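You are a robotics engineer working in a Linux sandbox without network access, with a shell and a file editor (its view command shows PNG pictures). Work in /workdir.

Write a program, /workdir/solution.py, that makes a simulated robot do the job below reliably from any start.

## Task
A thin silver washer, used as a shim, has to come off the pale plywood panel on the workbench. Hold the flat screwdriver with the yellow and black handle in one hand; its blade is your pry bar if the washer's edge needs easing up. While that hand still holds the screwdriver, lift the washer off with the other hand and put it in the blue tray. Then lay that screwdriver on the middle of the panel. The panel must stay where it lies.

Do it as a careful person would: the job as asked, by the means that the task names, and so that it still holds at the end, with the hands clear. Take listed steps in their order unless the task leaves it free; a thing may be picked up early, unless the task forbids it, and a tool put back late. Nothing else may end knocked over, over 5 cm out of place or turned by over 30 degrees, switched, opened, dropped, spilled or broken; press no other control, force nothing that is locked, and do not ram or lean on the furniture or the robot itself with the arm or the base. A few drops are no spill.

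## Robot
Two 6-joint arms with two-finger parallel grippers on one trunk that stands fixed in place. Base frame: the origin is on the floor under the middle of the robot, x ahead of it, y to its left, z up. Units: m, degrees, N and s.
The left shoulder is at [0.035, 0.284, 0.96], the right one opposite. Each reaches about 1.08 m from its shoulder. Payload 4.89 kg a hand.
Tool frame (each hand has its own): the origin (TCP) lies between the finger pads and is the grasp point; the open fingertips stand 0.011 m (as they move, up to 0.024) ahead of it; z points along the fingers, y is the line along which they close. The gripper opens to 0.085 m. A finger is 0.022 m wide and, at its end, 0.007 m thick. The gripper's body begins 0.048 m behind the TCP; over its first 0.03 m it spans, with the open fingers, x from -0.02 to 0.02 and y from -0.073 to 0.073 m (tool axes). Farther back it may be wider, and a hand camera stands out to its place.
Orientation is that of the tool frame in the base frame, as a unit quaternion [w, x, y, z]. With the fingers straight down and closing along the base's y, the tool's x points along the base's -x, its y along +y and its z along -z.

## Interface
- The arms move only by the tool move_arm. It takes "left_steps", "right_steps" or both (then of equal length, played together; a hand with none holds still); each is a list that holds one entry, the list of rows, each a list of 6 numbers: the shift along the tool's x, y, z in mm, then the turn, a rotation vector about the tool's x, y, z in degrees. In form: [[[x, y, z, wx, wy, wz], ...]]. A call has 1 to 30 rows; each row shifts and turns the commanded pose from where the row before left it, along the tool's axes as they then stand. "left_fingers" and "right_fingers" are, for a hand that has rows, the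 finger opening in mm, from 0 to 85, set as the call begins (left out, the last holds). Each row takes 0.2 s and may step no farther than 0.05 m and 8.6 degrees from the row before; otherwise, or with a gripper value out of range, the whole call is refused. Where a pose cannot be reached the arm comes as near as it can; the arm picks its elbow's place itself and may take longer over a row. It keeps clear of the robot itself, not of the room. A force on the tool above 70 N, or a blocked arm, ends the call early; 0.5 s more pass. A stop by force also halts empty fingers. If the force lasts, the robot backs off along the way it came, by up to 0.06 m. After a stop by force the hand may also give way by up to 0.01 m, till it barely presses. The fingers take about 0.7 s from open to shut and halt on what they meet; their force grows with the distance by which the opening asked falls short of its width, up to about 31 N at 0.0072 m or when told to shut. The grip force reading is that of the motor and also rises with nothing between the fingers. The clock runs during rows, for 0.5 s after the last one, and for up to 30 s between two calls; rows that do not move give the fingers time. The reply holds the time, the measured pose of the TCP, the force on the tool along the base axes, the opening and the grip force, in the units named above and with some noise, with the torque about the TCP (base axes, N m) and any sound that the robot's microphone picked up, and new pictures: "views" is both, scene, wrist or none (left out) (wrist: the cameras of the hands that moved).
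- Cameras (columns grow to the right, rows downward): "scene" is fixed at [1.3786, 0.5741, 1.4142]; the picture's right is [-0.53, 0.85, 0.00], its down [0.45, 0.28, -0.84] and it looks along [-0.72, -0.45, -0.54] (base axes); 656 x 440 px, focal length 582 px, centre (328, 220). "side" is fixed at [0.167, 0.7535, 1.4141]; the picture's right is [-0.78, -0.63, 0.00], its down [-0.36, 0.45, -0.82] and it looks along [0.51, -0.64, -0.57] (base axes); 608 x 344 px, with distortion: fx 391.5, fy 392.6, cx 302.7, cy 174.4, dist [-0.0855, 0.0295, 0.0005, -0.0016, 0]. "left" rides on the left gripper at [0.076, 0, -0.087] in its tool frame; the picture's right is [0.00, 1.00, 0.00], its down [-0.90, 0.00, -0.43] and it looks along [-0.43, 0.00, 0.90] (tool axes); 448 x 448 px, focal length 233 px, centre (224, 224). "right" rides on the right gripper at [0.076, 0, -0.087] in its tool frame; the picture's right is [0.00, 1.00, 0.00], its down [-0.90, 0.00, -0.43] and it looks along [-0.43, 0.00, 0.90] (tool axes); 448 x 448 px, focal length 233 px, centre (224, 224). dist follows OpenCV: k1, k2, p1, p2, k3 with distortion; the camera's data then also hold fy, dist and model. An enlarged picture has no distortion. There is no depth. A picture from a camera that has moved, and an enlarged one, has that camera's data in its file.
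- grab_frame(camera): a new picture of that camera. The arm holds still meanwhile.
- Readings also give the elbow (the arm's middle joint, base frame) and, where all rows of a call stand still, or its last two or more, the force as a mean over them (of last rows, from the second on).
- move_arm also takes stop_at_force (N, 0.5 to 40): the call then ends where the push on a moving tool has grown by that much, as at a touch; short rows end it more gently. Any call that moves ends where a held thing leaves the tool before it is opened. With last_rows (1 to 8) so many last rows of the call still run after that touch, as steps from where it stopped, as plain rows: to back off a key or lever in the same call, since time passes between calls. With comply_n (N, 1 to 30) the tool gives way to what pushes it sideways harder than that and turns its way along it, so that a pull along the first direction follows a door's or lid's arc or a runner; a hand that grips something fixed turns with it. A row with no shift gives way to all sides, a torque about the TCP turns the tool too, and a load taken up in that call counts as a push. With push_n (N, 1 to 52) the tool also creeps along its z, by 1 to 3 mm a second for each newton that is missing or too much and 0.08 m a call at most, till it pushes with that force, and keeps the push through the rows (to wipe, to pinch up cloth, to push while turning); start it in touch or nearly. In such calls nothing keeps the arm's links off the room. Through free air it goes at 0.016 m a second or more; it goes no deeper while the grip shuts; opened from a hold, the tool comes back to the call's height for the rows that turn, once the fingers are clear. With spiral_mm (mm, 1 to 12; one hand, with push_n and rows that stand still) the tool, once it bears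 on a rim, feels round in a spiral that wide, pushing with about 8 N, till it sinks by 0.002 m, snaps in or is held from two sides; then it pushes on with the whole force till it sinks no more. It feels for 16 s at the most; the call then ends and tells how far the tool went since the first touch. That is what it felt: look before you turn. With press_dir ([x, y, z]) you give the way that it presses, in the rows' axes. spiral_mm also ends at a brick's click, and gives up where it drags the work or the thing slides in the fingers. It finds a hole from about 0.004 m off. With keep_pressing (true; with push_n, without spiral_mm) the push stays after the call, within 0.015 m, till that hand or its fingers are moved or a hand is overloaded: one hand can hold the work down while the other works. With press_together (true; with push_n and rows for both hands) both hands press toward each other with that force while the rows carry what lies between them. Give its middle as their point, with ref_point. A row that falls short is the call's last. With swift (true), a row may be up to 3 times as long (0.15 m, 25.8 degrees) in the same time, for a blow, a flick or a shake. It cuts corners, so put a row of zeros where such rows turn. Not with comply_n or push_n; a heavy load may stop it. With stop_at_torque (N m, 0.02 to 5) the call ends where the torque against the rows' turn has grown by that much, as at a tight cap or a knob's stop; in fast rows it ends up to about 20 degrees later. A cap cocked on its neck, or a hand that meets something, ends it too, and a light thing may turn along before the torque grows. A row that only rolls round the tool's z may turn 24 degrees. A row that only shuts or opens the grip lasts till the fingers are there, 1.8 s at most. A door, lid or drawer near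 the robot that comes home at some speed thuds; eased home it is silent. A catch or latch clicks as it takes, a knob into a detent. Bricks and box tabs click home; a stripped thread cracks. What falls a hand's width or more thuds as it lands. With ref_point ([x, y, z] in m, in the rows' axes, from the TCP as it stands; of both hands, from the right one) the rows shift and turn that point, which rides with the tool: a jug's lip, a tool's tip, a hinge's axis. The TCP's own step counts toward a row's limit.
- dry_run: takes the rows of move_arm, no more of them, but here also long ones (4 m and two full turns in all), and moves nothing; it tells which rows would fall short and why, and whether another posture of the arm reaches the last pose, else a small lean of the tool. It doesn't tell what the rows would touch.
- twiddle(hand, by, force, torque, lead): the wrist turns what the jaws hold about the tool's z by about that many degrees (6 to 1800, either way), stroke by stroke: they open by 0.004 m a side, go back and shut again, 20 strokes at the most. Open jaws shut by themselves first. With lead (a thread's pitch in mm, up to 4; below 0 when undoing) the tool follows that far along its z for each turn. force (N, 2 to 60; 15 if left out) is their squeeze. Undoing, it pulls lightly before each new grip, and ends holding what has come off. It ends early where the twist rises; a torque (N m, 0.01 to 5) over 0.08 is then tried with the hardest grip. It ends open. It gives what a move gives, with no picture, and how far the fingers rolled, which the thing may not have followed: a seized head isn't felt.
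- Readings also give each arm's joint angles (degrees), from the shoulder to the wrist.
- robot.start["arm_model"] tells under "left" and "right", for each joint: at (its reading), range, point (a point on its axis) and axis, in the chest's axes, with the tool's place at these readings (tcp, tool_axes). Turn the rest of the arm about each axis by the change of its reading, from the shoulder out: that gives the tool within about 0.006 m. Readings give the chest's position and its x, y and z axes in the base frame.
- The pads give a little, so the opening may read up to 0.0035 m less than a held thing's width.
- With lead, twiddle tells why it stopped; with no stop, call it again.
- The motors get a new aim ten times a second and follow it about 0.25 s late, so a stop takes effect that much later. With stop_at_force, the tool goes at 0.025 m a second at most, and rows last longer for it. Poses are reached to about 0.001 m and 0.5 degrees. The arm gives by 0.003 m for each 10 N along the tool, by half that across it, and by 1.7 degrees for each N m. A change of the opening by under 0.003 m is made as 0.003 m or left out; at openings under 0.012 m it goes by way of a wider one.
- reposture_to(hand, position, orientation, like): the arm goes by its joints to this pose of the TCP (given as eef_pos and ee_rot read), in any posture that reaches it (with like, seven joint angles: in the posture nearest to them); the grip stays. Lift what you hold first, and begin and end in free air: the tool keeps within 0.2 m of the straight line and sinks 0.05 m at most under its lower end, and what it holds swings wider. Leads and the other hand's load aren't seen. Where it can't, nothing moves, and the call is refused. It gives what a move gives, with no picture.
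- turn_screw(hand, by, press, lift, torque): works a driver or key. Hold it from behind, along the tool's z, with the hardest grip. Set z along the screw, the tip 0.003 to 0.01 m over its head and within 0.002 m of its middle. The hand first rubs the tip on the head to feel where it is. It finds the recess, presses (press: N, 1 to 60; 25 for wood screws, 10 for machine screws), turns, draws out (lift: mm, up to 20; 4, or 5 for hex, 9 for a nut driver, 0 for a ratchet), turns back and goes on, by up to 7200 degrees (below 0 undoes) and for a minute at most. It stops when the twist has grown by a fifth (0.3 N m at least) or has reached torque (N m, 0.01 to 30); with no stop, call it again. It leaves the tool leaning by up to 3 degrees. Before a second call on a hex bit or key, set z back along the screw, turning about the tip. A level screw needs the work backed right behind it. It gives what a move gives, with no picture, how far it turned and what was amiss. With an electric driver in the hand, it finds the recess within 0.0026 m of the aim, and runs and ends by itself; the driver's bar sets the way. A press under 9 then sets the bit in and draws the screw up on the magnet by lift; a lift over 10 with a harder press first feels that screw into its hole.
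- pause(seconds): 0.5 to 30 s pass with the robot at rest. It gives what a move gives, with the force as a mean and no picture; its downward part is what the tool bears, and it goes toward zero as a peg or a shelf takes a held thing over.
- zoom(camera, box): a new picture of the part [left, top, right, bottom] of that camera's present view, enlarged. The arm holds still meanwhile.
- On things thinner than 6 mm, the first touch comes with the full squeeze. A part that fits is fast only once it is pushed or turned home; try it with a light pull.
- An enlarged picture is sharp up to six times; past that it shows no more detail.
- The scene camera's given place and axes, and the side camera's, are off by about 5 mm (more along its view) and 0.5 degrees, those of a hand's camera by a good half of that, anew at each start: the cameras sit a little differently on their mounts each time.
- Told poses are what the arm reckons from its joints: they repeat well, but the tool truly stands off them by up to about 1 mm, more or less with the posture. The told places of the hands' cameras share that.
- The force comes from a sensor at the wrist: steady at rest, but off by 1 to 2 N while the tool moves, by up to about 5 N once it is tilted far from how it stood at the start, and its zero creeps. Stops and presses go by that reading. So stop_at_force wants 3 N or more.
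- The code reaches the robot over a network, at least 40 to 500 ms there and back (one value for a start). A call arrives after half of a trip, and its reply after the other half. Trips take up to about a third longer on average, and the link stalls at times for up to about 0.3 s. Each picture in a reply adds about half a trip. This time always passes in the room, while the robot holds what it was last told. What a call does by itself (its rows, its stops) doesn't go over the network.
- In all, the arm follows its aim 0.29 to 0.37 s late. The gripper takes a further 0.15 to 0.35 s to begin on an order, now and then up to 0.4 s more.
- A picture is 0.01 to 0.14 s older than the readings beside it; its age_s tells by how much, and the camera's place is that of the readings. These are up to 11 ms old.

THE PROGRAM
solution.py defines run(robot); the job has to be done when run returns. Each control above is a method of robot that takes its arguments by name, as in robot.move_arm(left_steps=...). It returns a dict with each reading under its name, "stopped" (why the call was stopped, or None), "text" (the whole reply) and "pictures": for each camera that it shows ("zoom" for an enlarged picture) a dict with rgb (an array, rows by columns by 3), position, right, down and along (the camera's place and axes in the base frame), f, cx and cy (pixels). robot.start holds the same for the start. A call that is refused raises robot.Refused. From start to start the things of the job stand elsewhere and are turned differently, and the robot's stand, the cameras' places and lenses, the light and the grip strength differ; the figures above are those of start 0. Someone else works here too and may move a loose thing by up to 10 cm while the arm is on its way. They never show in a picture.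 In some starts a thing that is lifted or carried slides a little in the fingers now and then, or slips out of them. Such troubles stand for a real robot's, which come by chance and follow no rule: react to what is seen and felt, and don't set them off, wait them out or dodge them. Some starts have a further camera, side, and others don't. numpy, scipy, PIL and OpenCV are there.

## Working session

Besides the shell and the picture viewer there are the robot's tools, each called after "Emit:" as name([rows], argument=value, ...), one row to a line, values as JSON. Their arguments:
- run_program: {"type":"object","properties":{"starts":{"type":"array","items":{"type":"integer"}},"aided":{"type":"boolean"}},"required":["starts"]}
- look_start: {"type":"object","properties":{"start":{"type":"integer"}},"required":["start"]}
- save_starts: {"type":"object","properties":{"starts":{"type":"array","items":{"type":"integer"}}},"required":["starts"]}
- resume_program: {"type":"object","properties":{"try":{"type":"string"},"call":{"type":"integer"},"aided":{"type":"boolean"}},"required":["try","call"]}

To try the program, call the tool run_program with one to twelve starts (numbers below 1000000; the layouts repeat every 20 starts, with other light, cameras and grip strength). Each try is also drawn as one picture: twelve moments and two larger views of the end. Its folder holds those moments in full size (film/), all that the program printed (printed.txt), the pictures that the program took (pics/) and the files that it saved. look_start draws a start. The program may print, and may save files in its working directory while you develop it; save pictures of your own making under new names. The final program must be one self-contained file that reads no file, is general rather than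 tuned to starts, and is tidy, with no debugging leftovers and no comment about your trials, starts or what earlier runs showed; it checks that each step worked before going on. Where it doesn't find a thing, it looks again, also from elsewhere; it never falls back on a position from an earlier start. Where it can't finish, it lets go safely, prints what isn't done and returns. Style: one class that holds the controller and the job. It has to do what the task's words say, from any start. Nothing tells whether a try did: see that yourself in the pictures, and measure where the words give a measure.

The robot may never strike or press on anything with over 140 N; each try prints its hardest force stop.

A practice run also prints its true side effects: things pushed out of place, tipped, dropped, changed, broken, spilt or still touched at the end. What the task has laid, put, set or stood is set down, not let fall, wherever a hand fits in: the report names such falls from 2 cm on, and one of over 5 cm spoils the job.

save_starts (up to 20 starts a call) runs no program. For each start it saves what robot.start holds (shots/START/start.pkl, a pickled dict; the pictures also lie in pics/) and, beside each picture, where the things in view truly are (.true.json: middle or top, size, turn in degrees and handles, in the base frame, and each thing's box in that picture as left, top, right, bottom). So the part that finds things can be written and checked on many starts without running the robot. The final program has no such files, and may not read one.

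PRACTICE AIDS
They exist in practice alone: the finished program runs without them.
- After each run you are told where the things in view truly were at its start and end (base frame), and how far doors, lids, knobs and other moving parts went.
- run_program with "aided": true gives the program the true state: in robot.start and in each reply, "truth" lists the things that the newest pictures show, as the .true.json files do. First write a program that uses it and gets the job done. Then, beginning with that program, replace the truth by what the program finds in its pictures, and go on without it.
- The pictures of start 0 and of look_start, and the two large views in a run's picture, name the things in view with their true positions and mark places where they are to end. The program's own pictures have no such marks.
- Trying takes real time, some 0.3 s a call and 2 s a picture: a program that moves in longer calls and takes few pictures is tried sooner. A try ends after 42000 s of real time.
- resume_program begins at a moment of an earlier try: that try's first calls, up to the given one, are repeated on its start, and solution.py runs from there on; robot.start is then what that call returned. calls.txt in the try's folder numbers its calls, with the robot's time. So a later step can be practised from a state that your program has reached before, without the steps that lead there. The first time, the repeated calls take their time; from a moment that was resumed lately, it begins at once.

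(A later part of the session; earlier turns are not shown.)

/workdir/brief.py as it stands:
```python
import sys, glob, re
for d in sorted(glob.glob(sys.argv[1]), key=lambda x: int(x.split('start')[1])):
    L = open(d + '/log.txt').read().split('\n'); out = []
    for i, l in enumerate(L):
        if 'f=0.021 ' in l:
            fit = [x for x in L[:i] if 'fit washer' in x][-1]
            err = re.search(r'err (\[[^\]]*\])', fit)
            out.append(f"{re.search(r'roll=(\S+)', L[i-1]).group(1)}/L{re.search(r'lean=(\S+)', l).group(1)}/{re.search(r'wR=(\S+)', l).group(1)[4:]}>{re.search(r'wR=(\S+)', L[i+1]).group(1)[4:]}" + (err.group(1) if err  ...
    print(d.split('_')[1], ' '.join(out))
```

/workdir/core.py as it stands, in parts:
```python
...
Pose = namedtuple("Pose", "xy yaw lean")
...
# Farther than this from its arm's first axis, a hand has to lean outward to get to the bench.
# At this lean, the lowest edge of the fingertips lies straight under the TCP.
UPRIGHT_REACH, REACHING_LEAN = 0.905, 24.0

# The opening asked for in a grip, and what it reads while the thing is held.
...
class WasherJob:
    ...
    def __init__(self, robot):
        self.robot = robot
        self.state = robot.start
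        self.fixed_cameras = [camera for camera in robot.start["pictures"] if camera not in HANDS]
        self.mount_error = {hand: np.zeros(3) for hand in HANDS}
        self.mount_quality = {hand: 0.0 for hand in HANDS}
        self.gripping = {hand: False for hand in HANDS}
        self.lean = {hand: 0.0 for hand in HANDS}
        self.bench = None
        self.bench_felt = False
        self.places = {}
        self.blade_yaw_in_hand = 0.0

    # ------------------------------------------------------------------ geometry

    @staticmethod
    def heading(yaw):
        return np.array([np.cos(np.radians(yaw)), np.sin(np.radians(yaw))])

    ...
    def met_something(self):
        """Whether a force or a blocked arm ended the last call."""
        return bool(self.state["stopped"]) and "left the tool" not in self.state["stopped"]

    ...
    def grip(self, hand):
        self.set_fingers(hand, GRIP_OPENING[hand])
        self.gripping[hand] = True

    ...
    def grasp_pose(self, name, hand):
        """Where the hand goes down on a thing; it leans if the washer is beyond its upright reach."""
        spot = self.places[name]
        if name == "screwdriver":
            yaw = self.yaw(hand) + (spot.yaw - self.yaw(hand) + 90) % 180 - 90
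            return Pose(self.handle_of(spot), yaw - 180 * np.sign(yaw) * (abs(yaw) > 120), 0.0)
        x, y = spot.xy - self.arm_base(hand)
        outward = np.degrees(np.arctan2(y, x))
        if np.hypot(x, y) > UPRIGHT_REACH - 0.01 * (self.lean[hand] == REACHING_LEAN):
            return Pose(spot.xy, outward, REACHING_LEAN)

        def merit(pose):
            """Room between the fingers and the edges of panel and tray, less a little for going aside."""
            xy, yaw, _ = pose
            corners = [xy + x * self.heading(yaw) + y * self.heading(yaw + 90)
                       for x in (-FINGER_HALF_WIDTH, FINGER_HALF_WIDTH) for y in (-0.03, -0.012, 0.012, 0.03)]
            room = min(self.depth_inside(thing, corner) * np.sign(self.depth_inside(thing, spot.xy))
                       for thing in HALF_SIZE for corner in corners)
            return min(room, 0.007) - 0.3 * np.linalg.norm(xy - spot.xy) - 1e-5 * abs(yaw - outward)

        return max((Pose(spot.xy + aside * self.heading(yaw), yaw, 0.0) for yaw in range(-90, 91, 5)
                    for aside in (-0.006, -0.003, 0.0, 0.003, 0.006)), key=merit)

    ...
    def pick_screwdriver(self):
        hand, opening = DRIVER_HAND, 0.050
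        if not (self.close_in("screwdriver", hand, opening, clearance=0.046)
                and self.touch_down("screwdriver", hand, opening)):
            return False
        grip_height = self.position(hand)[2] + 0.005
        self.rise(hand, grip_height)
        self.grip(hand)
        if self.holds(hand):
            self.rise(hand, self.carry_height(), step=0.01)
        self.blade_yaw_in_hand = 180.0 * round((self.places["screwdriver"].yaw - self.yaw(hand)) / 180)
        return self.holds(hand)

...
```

```bash
cd /workdir && cp core.py core_v4.py && python - <<'EOF'
s = open('core.py').read()
s = s.replace('''# At this lean, the lowest edge of the fingertips lies straight under the TCP.
UPRIGHT_REACH, REACHING_LEAN = 0.905, 24.0
''', '''# At this lean, the lowest edge of the fingertips lies straight under the TCP. That edge must not
# fall short of the washer's middle, so each new pinch aims a different distance beyond it.
UPRIGHT_REACH, REACHING_LEAN = 0.905, 24.0
AIM_BEYOND = (0.0015, 0.003, 0.0, 0.002, 0.0045, -0.001)
''')
s = s.replace('''            return Pose(spot.xy, outward, REACHING_LEAN)
''', '''            beyond = AIM_BEYOND[self.pinches % len(AIM_BEYOND)]
            return Pose(spot.xy + beyond * self.heading(outward), outward, REACHING_LEAN)
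''')
s = s.replace('''        self.blade_yaw_in_hand = 0.0

''', '''        self.blade_yaw_in_hand = 0.0
        self.pinches = 0

''', 1)
s = s.replace('''        self.grip(hand)
        if self.met_something() or not all(map(self.holds, HANDS)):
            return False
        self.play''', '''        self.grip(hand)
        self.pinches += 1
        if self.met_something() or not all(map(self.holds, HANDS)):
            return False
        self.play''')
open('core.py', 'w').write(s)
EOF
diff core_v4.py core.py; cat core.py hooks.py > solution.py; echo "UPRIGHT_REACH = 0.5" >> solution.py
```

```text
28c28,29
< # At this lean, the lowest edge of the fingertips lies straight under the TCP.
---
> # At this lean, the lowest edge of the fingertips lies straight under the TCP. That edge must not
> # fall short of the washer's middle, so each new pinch aims a different distance beyond it.
29a31
> AIM_BEYOND = (0.0015, 0.003, 0.0, 0.002, 0.0045, -0.001)
88a91
>         self.pinches = 0
492c495,496
<             return Pose(spot.xy, outward, REACHING_LEAN)
---
>             beyond = AIM_BEYOND[self.pinches % len(AIM_BEYOND)]
>             return Pose(spot.xy + beyond * self.heading(outward), outward, REACHING_LEAN)
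627a632
>         self.pinches += 1
```

Emit:
run_program(starts=[7,1,81,161,4,19], aided=true)

```text
start 7: the program ran to its end; ended at 132 s after 49 calls; force stops 0; side effects: none; picture: runs/020_start7/film.png
truly, at the start (base frame, m): flat screwdriver middle [0.739, 0.423, 0.765], turned 35.0 degrees; washer middle [0.852, -0.054, 0.762], turned 83.0 degrees; parts tray middle [0.78, -0.3, 0.763], turned 90.0 degrees; plywood back blank middle [0.81, 0.035, 0.755], turned 0.0 degrees; spray bottle trigger middle [0.923, -0.3, 0.975], turned to -0.0 degrees (shut 0.0, open 20.0)
truly, at the end (base frame, m): flat screwdriver middle [0.808, 0.028, 0.776], turned -90.0 degrees; washer middle [0.763, -0.297, 0.755], turned 58.0 degrees; parts tray middle [0.78, -0.3, 0.763], turned 90.0 degrees; plywood back blank middle [0.81, 0.035, 0.755], turned 0.0 degrees; spray bottle trigger middle [0.923, -0.3, 0.975], turned to -0.0 degrees (shut 0.0, open 20.0); castor middle [0.961, 0.322, 0.776], turned 80.0 degrees; spares drawer middle [0.835, 0.14, 0.625], slid to 0.0 (shut 0.0, open 0.36); third swivel hood of the base middle [0.987, 0.328, 0.776], turned to -0.0 degrees (shut 0.0, open 360.0); third twin wheel of the base middle [1.006, 0.332, 0.776], turned to 0.0 degrees (shut 0.0, open 360.0); castor middle [1.081, 0.308, 0.776], turned 100.0 degrees; fourth swivel hood of the base middle [1.103, 0.324, 0.776], turned to -0.0 degrees (shut 0.0, open 360.0); spray bottle middle [0.96, -0.3, 0.885], turned 0.0 degrees; long screw middle [0.953, 0.448, 0.759], turned 27.0 degrees; fourth twin wheel of the base middle [1.12, 0.334, 0.776], turned to 0.0 degrees (shut 0.0, open 360.0); long screw middle [0.997, 0.448, 0.759],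 turned 74.0 degrees
truly, parts that move: spray bottle trigger turns from 0 (shut) to 20 (open) degrees: -0 at the start, -0 to -0 on the way, -0 at the end; third swivel hood of the base turns from 0 (shut) to 360 (open) degrees: -0 at the start, -0 to -0 on the way, -0 at the end; third twin wheel of the base turns from 0 (shut) to 360 (open) degrees: 0 at the start, 0 to 0 on the way, 0 at the end; spares drawer slides from 0 (shut) to 360 (open) mm: 0 at the start, 0 to 0 on the way, 0 at the end; tool drawer slides from 0 (shut) to 360 (open) mm: 0 at the start, 0 to 0 on the way, 0 at the end; fourth swivel hood of the base turns from 0 (shut) to 360 (open) degrees: -0 at the start, -0 to -0 on the way, -0 at the end; fourth twin wheel of the base turns from 0 (shut) to 360 (open) degrees: 0 at the start, 0 to 0 on the way, 0 at the end
Done: find the things
Done: pick up the screwdriver
Done: put the washer in the tray
Done: lay the screwdriver on the middle of the panel
lost 1 0 pinches 2 picks 1

start 1: the program ran to its end; ended at 211 s after 83 calls; force stops 0; side effects: none; picture: runs/020_start1/film.png
truly, at the start (base frame, m): flat screwdriver middle [0.76, 0.482, 0.765], turned -14.0 degrees; washer middle [0.863, -0.201, 0.762], turned -138.0 degrees; parts tray middle [0.814, -0.366, 0.763], turned 161.0 degrees; plywood back blank middle [0.81, -0.015, 0.755], turned 0.0 degrees; spray bottle trigger middle [0.923, -0.35, 0.975], turned to -0.0 degrees (shut 0.0, open 20.0); spray bottle middle [0.96, -0.35, 0.885], turned 0.0 degrees
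truly, at the end (base frame, m): flat screwdriver middle [0.808, -0.022, 0.776], turned -92.0 degrees; washer middle [0.799, -0.364, 0.755], turned -48.0 degrees; parts tray middle [0.814, -0.366, 0.763], turned 161.0 degrees; plywood back blank middle [0.81, -0.015, 0.755], turned 0.0 degrees; spray bottle trigger middle [0.923, -0.35, 0.975], turned to -0.0 degrees (shut 0.0, open 20.0); castor middle [0.961, 0.272, 0.776], turned 80.0 degrees; spares drawer middle [0.835, 0.09, 0.625], slid to 0.0 (shut 0.0, open 0.36); third swivel hood of the base middle [0.987, 0.278, 0.776], turned to -0.0 degrees (shut 0.0, open 360.0); third twin wheel of the base middle [1.006, 0.282, 0.776], turned to 0.0 degrees (shut 0.0, open 360.0); castor middle [1.081, 0.258, 0.776], turned 100.0 degrees; fourth swivel hood of the base middle [1.103, 0.274, 0.776], turned to -0.0 degrees (shut 0.0, open 360.0); spray bottle middle [0.96, -0.35, 0.885], turned 0.0 degrees; long screw middle [0.953, 0.398, 0.759], turned 27.0 degrees; fourth twin wheel of the base middle [1.12, 0.284, 0.776], turned to 0.0 degrees (shut 0.0, open 360.0); long screw middle [0.997, 0.398, 0.759], turned 74.0 degrees
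truly, parts that move: spray bottle trigger turns from 0 (shut) to 20 (open) degrees: -0 at the start, -0 to -0 on the way, -0 at the end; tool drawer slides from 0 (shut) to 360 (open) mm: 0 at the start, 0 to 0 on the way, 0 at the end; third swivel hood of the base turns from 0 (shut) to 360 (open) degrees: -0 at the start, -0 to -0 on the way, -0 at the end; third twin wheel of the base turns from 0 (shut) to 360 (open) degrees: 0 at the start, 0 to 0 on the way, 0 at the end; spares drawer slides from 0 (shut) to 360 (open) mm: 0 at the start, 0 to 0 on the way, 0 at the end; fourth swivel hood of the base turns from 0 (shut) to 360 (open) degrees: -0 at the start, -0 to -0 on the way, -0 at the end; fourth twin wheel of the base turns from 0 (shut) to 360 (open) degrees: 0 at the start, 0 to 0 on the way, 0 at the end
Done: find the things
Done: pick up the screwdriver
Done: put the washer in the tray
Done: lay the screwdriver on the middle of the panel
lost 2 2 pinches 3 picks 3

start 81: the program ran to its end; ended at 93 s after 37 calls; force stops 0; side effects: none; picture: runs/020_start81/film.png
truly, at the start (base frame, m): flat screwdriver middle [0.76, 0.482, 0.765], turned -14.0 degrees; washer middle [0.863, -0.201, 0.762], turned -138.0 degrees; parts tray middle [0.814, -0.366, 0.763], turned 161.0 degrees; plywood back blank middle [0.81, -0.015, 0.755], turned 0.0 degrees; spray bottle trigger middle [0.923, -0.35, 0.975], turned to -0.0 degrees (shut 0.0, open 20.0); spray bottle middle [0.96, -0.35, 0.885], turned 0.0 degrees
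truly, at the end (base frame, m): flat screwdriver middle [0.808, -0.02, 0.776], turned -90.0 degrees; washer middle [0.799, -0.361, 0.755], turned -153.0 degrees; parts tray middle [0.814, -0.366, 0.763], turned 161.0 degrees; plywood back blank middle [0.81, -0.015, 0.755], turned 0.0 degrees; spray bottle trigger middle [0.923, -0.35, 0.975], turned to -0.0 degrees (shut 0.0, open 20.0); castor middle [0.961, 0.272, 0.776], turned 80.0 degrees; spares drawer middle [0.835, 0.09, 0.625], slid to 0.0 (shut 0.0, open 0.36); third swivel hood of the base middle [0.987, 0.278, 0.776], turned to -0.0 degrees (shut 0.0, open 360.0); third twin wheel of the base middle [1.006, 0.282, 0.776], turned to 0.0 degrees (shut 0.0, open 360.0); castor middle [1.081, 0.258, 0.776], turned 100.0 degrees; fourth swivel hood of the base middle [1.103, 0.274, 0.776], turned to -0.0 degrees (shut 0.0, open 360.0); spray bottle middle [0.96, -0.35, 0.885], turned 0.0 degrees; long screw middle [0.953, 0.398, 0.759], turned 27.0 degrees; fourth twin wheel of the base middle [1.12, 0.284, 0.776], turned to 0.0 degrees (shut 0.0, open 360.0); long screw middle [0.997, 0.398, 0.759], turned 74.0 degrees
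truly, parts that move: spray bottle trigger turns from 0 (shut) to 20 (open) degrees: -0 at the start, -0 to -0 on the way, -0 at the end; tool drawer slides from 0 (shut) to 360 (open) mm: 0 at the start, 0 to 0 on the way, 0 at the end; third swivel hood of the base turns from 0 (shut) to 360 (open) degrees: -0 at the start, -0 to -0 on the way, -0 at the end; third twin wheel of the base turns from 0 (shut) to 360 (open) degrees: 0 at the start, 0 to 0 on the way, 0 at the end; spares drawer slides from 0 (shut) to 360 (open) mm: 0 at the start, 0 to 0 on the way, 0 at the end; fourth swivel hood of the base turns from 0 (shut) to 360 (open) degrees: -0 at the start, -0 to -0 on the way, -0 at the end; fourth twin wheel of the base turns from 0 (shut) to 360 (open) degrees: 0 at the start, 0 to 0 on the way, 0 at the end
Done: find the things
Done: pick up the screwdriver
Done: put the washer in the tray
Done: lay the screwdriver on the middle of the panel
lost 0 0 pinches 1 picks 1

start 161: the program ran to its end; ended at 102 s after 41 calls; force stops 0; side effects: none; picture: runs/020_start161/film.png
truly, at the start (base frame, m): flat screwdriver middle [0.76, 0.482, 0.765], turned -14.0 degrees; washer middle [0.863, -0.201, 0.762], turned -138.0 degrees; parts tray middle [0.814, -0.366, 0.763], turned 161.0 degrees; plywood back blank middle [0.81, -0.015, 0.755], turned 0.0 degrees; spray bottle trigger middle [0.923, -0.35, 0.975], turned to -0.0 degrees (shut 0.0, open 20.0); spray bottle middle [0.96, -0.35, 0.885], turned 0.0 degrees
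truly, at the end (base frame, m): flat screwdriver middle [0.805, -0.02, 0.773], turned -93.0 degrees; washer middle [0.796, -0.364, 0.755], turned -150.0 degrees; parts tray middle [0.814, -0.366, 0.763], turned 161.0 degrees; plywood back blank middle [0.81, -0.015, 0.755], turned 0.0 degrees; spray bottle trigger middle [0.923, -0.35, 0.975], turned to -0.0 degrees (shut 0.0, open 20.0); castor middle [0.961, 0.272, 0.776], turned 80.0 degrees; spares drawer middle [0.835, 0.09, 0.625], slid to 0.0 (shut 0.0, open 0.36); third swivel hood of the base middle [0.987, 0.278, 0.776], turned to -0.0 degrees (shut 0.0, open 360.0); third twin wheel of the base middle [1.006, 0.282, 0.776], turned to 0.0 degrees (shut 0.0, open 360.0); castor middle [1.081, 0.258, 0.776], turned 100.0 degrees; fourth swivel hood of the base middle [1.103, 0.274, 0.776], turned to -0.0 degrees (shut 0.0, open 360.0); spray bottle middle [0.96, -0.35, 0.885], turned 0.0 degrees; long screw middle [0.953, 0.398, 0.759], turned 27.0 degrees; fourth twin wheel of the base middle [1.12, 0.284, 0.776], turned to 0.0 degrees (shut 0.0, open 360.0); long screw middle [0.997, 0.398, 0.759], turned 74.0 degrees
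truly, parts that move: spray bottle trigger turns from 0 (shut) to 20 (open) degrees: -0 at the start, -0 to -0 on the way, -0 at the end; tool drawer slides from 0 (shut) to 360 (open) mm: 0 at the start, 0 to 0 on the way, 0 at the end; third swivel hood of the base turns from 0 (shut) to 360 (open) degrees: -0 at the start, -0 to -0 on the way, -0 at the end; third twin wheel of the base turns from 0 (shut) to 360 (open) degrees: 0 at the start, 0 to 0 on the way, 0 at the end; spares drawer slides from 0 (shut) to 360 (open) mm: 0 at the start, 0 to 0 on the way, 0 at the end; fourth swivel hood of the base turns from 0 (shut) to 360 (open) degrees: -0 at the start, -0 to -0 on the way, -0 at the end; fourth twin wheel of the base turns from 0 (shut) to 360 (open) degrees: 0 at the start, 0 to 0 on the way, 0 at the end
Done: find the things
Done: pick up the screwdriver
Done: put the washer in the tray
Done: lay the screwdriver on the middle of the panel
lost 0 0 pinches 1 picks 1

start 4: the program ran to its end; ended at 102 s after 40 calls; force stops 0; side effects: none; picture: runs/020_start4/film.png
truly, at the start (base frame, m): flat screwdriver middle [0.679, 0.454, 0.765], turned -104.0 degrees; washer middle [0.764, 0.13, 0.762], turned -7.0 degrees; parts tray middle [0.675, -0.353, 0.763], turned 0.0 degrees; plywood back blank middle [0.76, -0.015, 0.755], turned 0.0 degrees; long screw middle [0.903, 0.398, 0.759], turned 27.0 degrees; spray bottle trigger middle [0.873, -0.35, 0.975], turned to -0.0 degrees (shut 0.0, open 20.0); castor middle [0.911, 0.272, 0.776], turned 80.0 degrees; long screw middle [0.914, 0.438, 0.759], turned 121.0 degrees; short screw middle [0.905, 0.48, 0.759], turned -50.0 degrees; parts tray middle [0.925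, 0.44, 0.763], turned 90.0 degrees; third swivel hood of the base middle [0.937, 0.278, 0.776], turned to -0.0 degrees (shut 0.0, open 360.0); long screw middle [0.947, 0.398, 0.759], turned 74.0 degrees; long screw middle [0.95, 0.444, 0.759], turned 168.0 degrees; third twin wheel of the base middle [0.956, 0.282, 0.776], turned to 0.0 degrees (shut 0.0, open 360.0); short screw middle [0.939, 0.477, 0.759], turned -3.0 degrees
truly, at the end (base frame, m): flat screwdriver middle [0.756, -0.016, 0.776], turned -91.0 degrees; washer middle [0.663, -0.348, 0.755], turned -48.0 degrees; parts tray middle [0.675, -0.353, 0.763], turned 0.0 degrees; plywood back blank middle [0.76, -0.015, 0.755], turned 0.0 degrees; spray bottle trigger middle [0.873, -0.35, 0.975], turned to -0.0 degrees (shut 0.0, open 20.0); castor middle [0.911, 0.272, 0.776], turned 80.0 degrees; spares drawer middle [0.785, 0.09, 0.625], slid to 0.0 (shut 0.0, open 0.36); third swivel hood of the base middle [0.937, 0.278, 0.776], turned to -0.0 degrees (shut 0.0, open 360.0); third twin wheel of the base middle [0.956, 0.282, 0.776], turned to 0.0 degrees (shut 0.0, open 360.0); castor middle [1.031, 0.258, 0.776], turned 100.0 degrees; fourth swivel hood of the base middle [1.053, 0.274, 0.776], turned to -0.0 degrees (shut 0.0, open 360.0); spray bottle middle [0.91, -0.35, 0.885], turned 0.0 degrees; long screw middle [0.903, 0.398, 0.759], turned 27.0 degrees; fourth twin wheel of the base middle [1.07, 0.284, 0.776], turned to 0.0 degrees (shut 0.0, open 360.0)
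truly, parts that move: spray bottle trigger turns from 0 (shut) to 20 (open) degrees: -0 at the start, -0 to -0 on the way, -0 at the end; third swivel hood of the base turns from 0 (shut) to 360 (open) degrees: -0 at the start, -0 to -0 on the way, -0 at the end; third twin wheel of the base turns from 0 (shut) to 360 (open) degrees: 0 at the start, 0 to 0 on the way, 0 at the end; fourth swivel hood of the base turns from 0 (shut) to 360 (open) degrees: -0 at the start, -0 to -0 on the way, -0 at the end; fourth twin wheel of the base turns from 0 (shut) to 360 (open) degrees: 0 at the start, 0 to 0 on the way, 0 at the end; spares drawer slides from 0 (shut) to 360 (open) mm: 0 at the start, 0 to 0 on the way, 0 at the end
Done: find the things
Done: pick up the screwdriver
Done: put the washer in the tray
Done: lay the screwdriver on the middle of the panel
lost 0 0 pinches 1 picks 1

start 19: the program ran to its end; ended at 100 s after 40 calls; force stops 0; side effects: none; picture: runs/020_start19/film.png
truly, at the start (base frame, m): flat screwdriver middle [0.78, 0.597, 0.765], turned -146.0 degrees; washer middle [0.853, -0.019, 0.762], turned -103.0 degrees; parts tray middle [0.756, -0.364, 0.763], turned -160.0 degrees; plywood back blank middle [0.81, -0.015, 0.755], turned 0.0 degrees; spray bottle trigger middle [0.923, -0.35, 0.975], turned to -0.0 degrees (shut 0.0, open 20.0); spray bottle middle [0.96, -0.35, 0.885], turned 0.0 degrees
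truly, at the end (base frame, m): flat screwdriver middle [0.809, -0.018, 0.776], turned -89.0 degrees; washer middle [0.742, -0.357, 0.755], turned -130.0 degrees; parts tray middle [0.756, -0.364, 0.763], turned -160.0 degrees; plywood back blank middle [0.81, -0.015, 0.755], turned 0.0 degrees; spray bottle trigger middle [0.923, -0.35, 0.975], turned to -0.0 degrees (shut 0.0, open 20.0); castor middle [0.961, 0.272, 0.776], turned 80.0 degrees; spares drawer middle [0.835, 0.09, 0.625], slid to 0.0 (shut 0.0, open 0.36); third swivel hood of the base middle [0.987, 0.278, 0.776], turned to -0.0 degrees (shut 0.0, open 360.0); third twin wheel of the base middle [1.006, 0.282, 0.776], turned to 0.0 degrees (shut 0.0, open 360.0); castor middle [1.081, 0.258, 0.776], turned 100.0 degrees; fourth swivel hood of the base middle [1.103, 0.274, 0.776], turned to -0.0 degrees (shut 0.0, open 360.0); spray bottle middle [0.96, -0.35, 0.885], turned 0.0 degrees; long screw middle [0.953, 0.398, 0.759], turned 27.0 degrees; fourth twin wheel of the base middle [1.12, 0.284, 0.776], turned to 0.0 degrees (shut 0.0, open 360.0); long screw middle [0.997, 0.398, 0.759], turned 74.0 degrees
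truly, parts that move: spray bottle trigger turns from 0 (shut) to 20 (open) degrees: -0 at the start, -0 to -0 on the way, -0 at the end; third swivel hood of the base turns from 0 (shut) to 360 (open) degrees: -0 at the start, -0 to -0 on the way, -0 at the end; third twin wheel of the base turns from 0 (shut) to 360 (open) degrees: 0 at the start, 0 to 0 on the way, 0 at the end; spares drawer slides from 0 (shut) to 360 (open) mm: 0 at the start, 0 to 0 on the way, 0 at the end; fourth swivel hood of the base turns from 0 (shut) to 360 (open) degrees: -0 at the start, -0 to -0 on the way, -0 at the end; fourth twin wheel of the base turns from 0 (shut) to 360 (open) degrees: 0 at the start, 0 to 0 on the way, 0 at the end
Done: find the things
Done: pick up the screwdriver
Done: put the washer in the tray
Done: lay the screwdriver on the middle of the panel
lost 0 0 pinches 1 picks 1
```

```bash
cd /workdir && python brief.py 'runs/020_*'; cat core.py hooks.py > solution.py; tail -2 solution.py | cut -c1-100
```

```text
start1 0.08/L24/32>03[-2.   0.3] -0.31/L24/32>12[-1.8  0.9] -0.00/L24/32>32[-0.9 -0.8]
start4 -0.13/L24/32>32[-0.4 -0.9]
start7 0.04/L24/09>48[-3.  -1.7] 0.16/L24/4>4[-2.1 -0.8]
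start19 -0.05/L24/32>32[-2.1 -0.6]
start81 0.13/L24/36>36[0. 0.]
start161 -0.01/L24/31>31[1.  0.3]
    _TRUTH.clear(); _LOG.clear(); _note(robot.start)
    j = WasherJob(robot); j.run(); _log("bench", j.bench); print("lost", sum("left the tool" in l an
```

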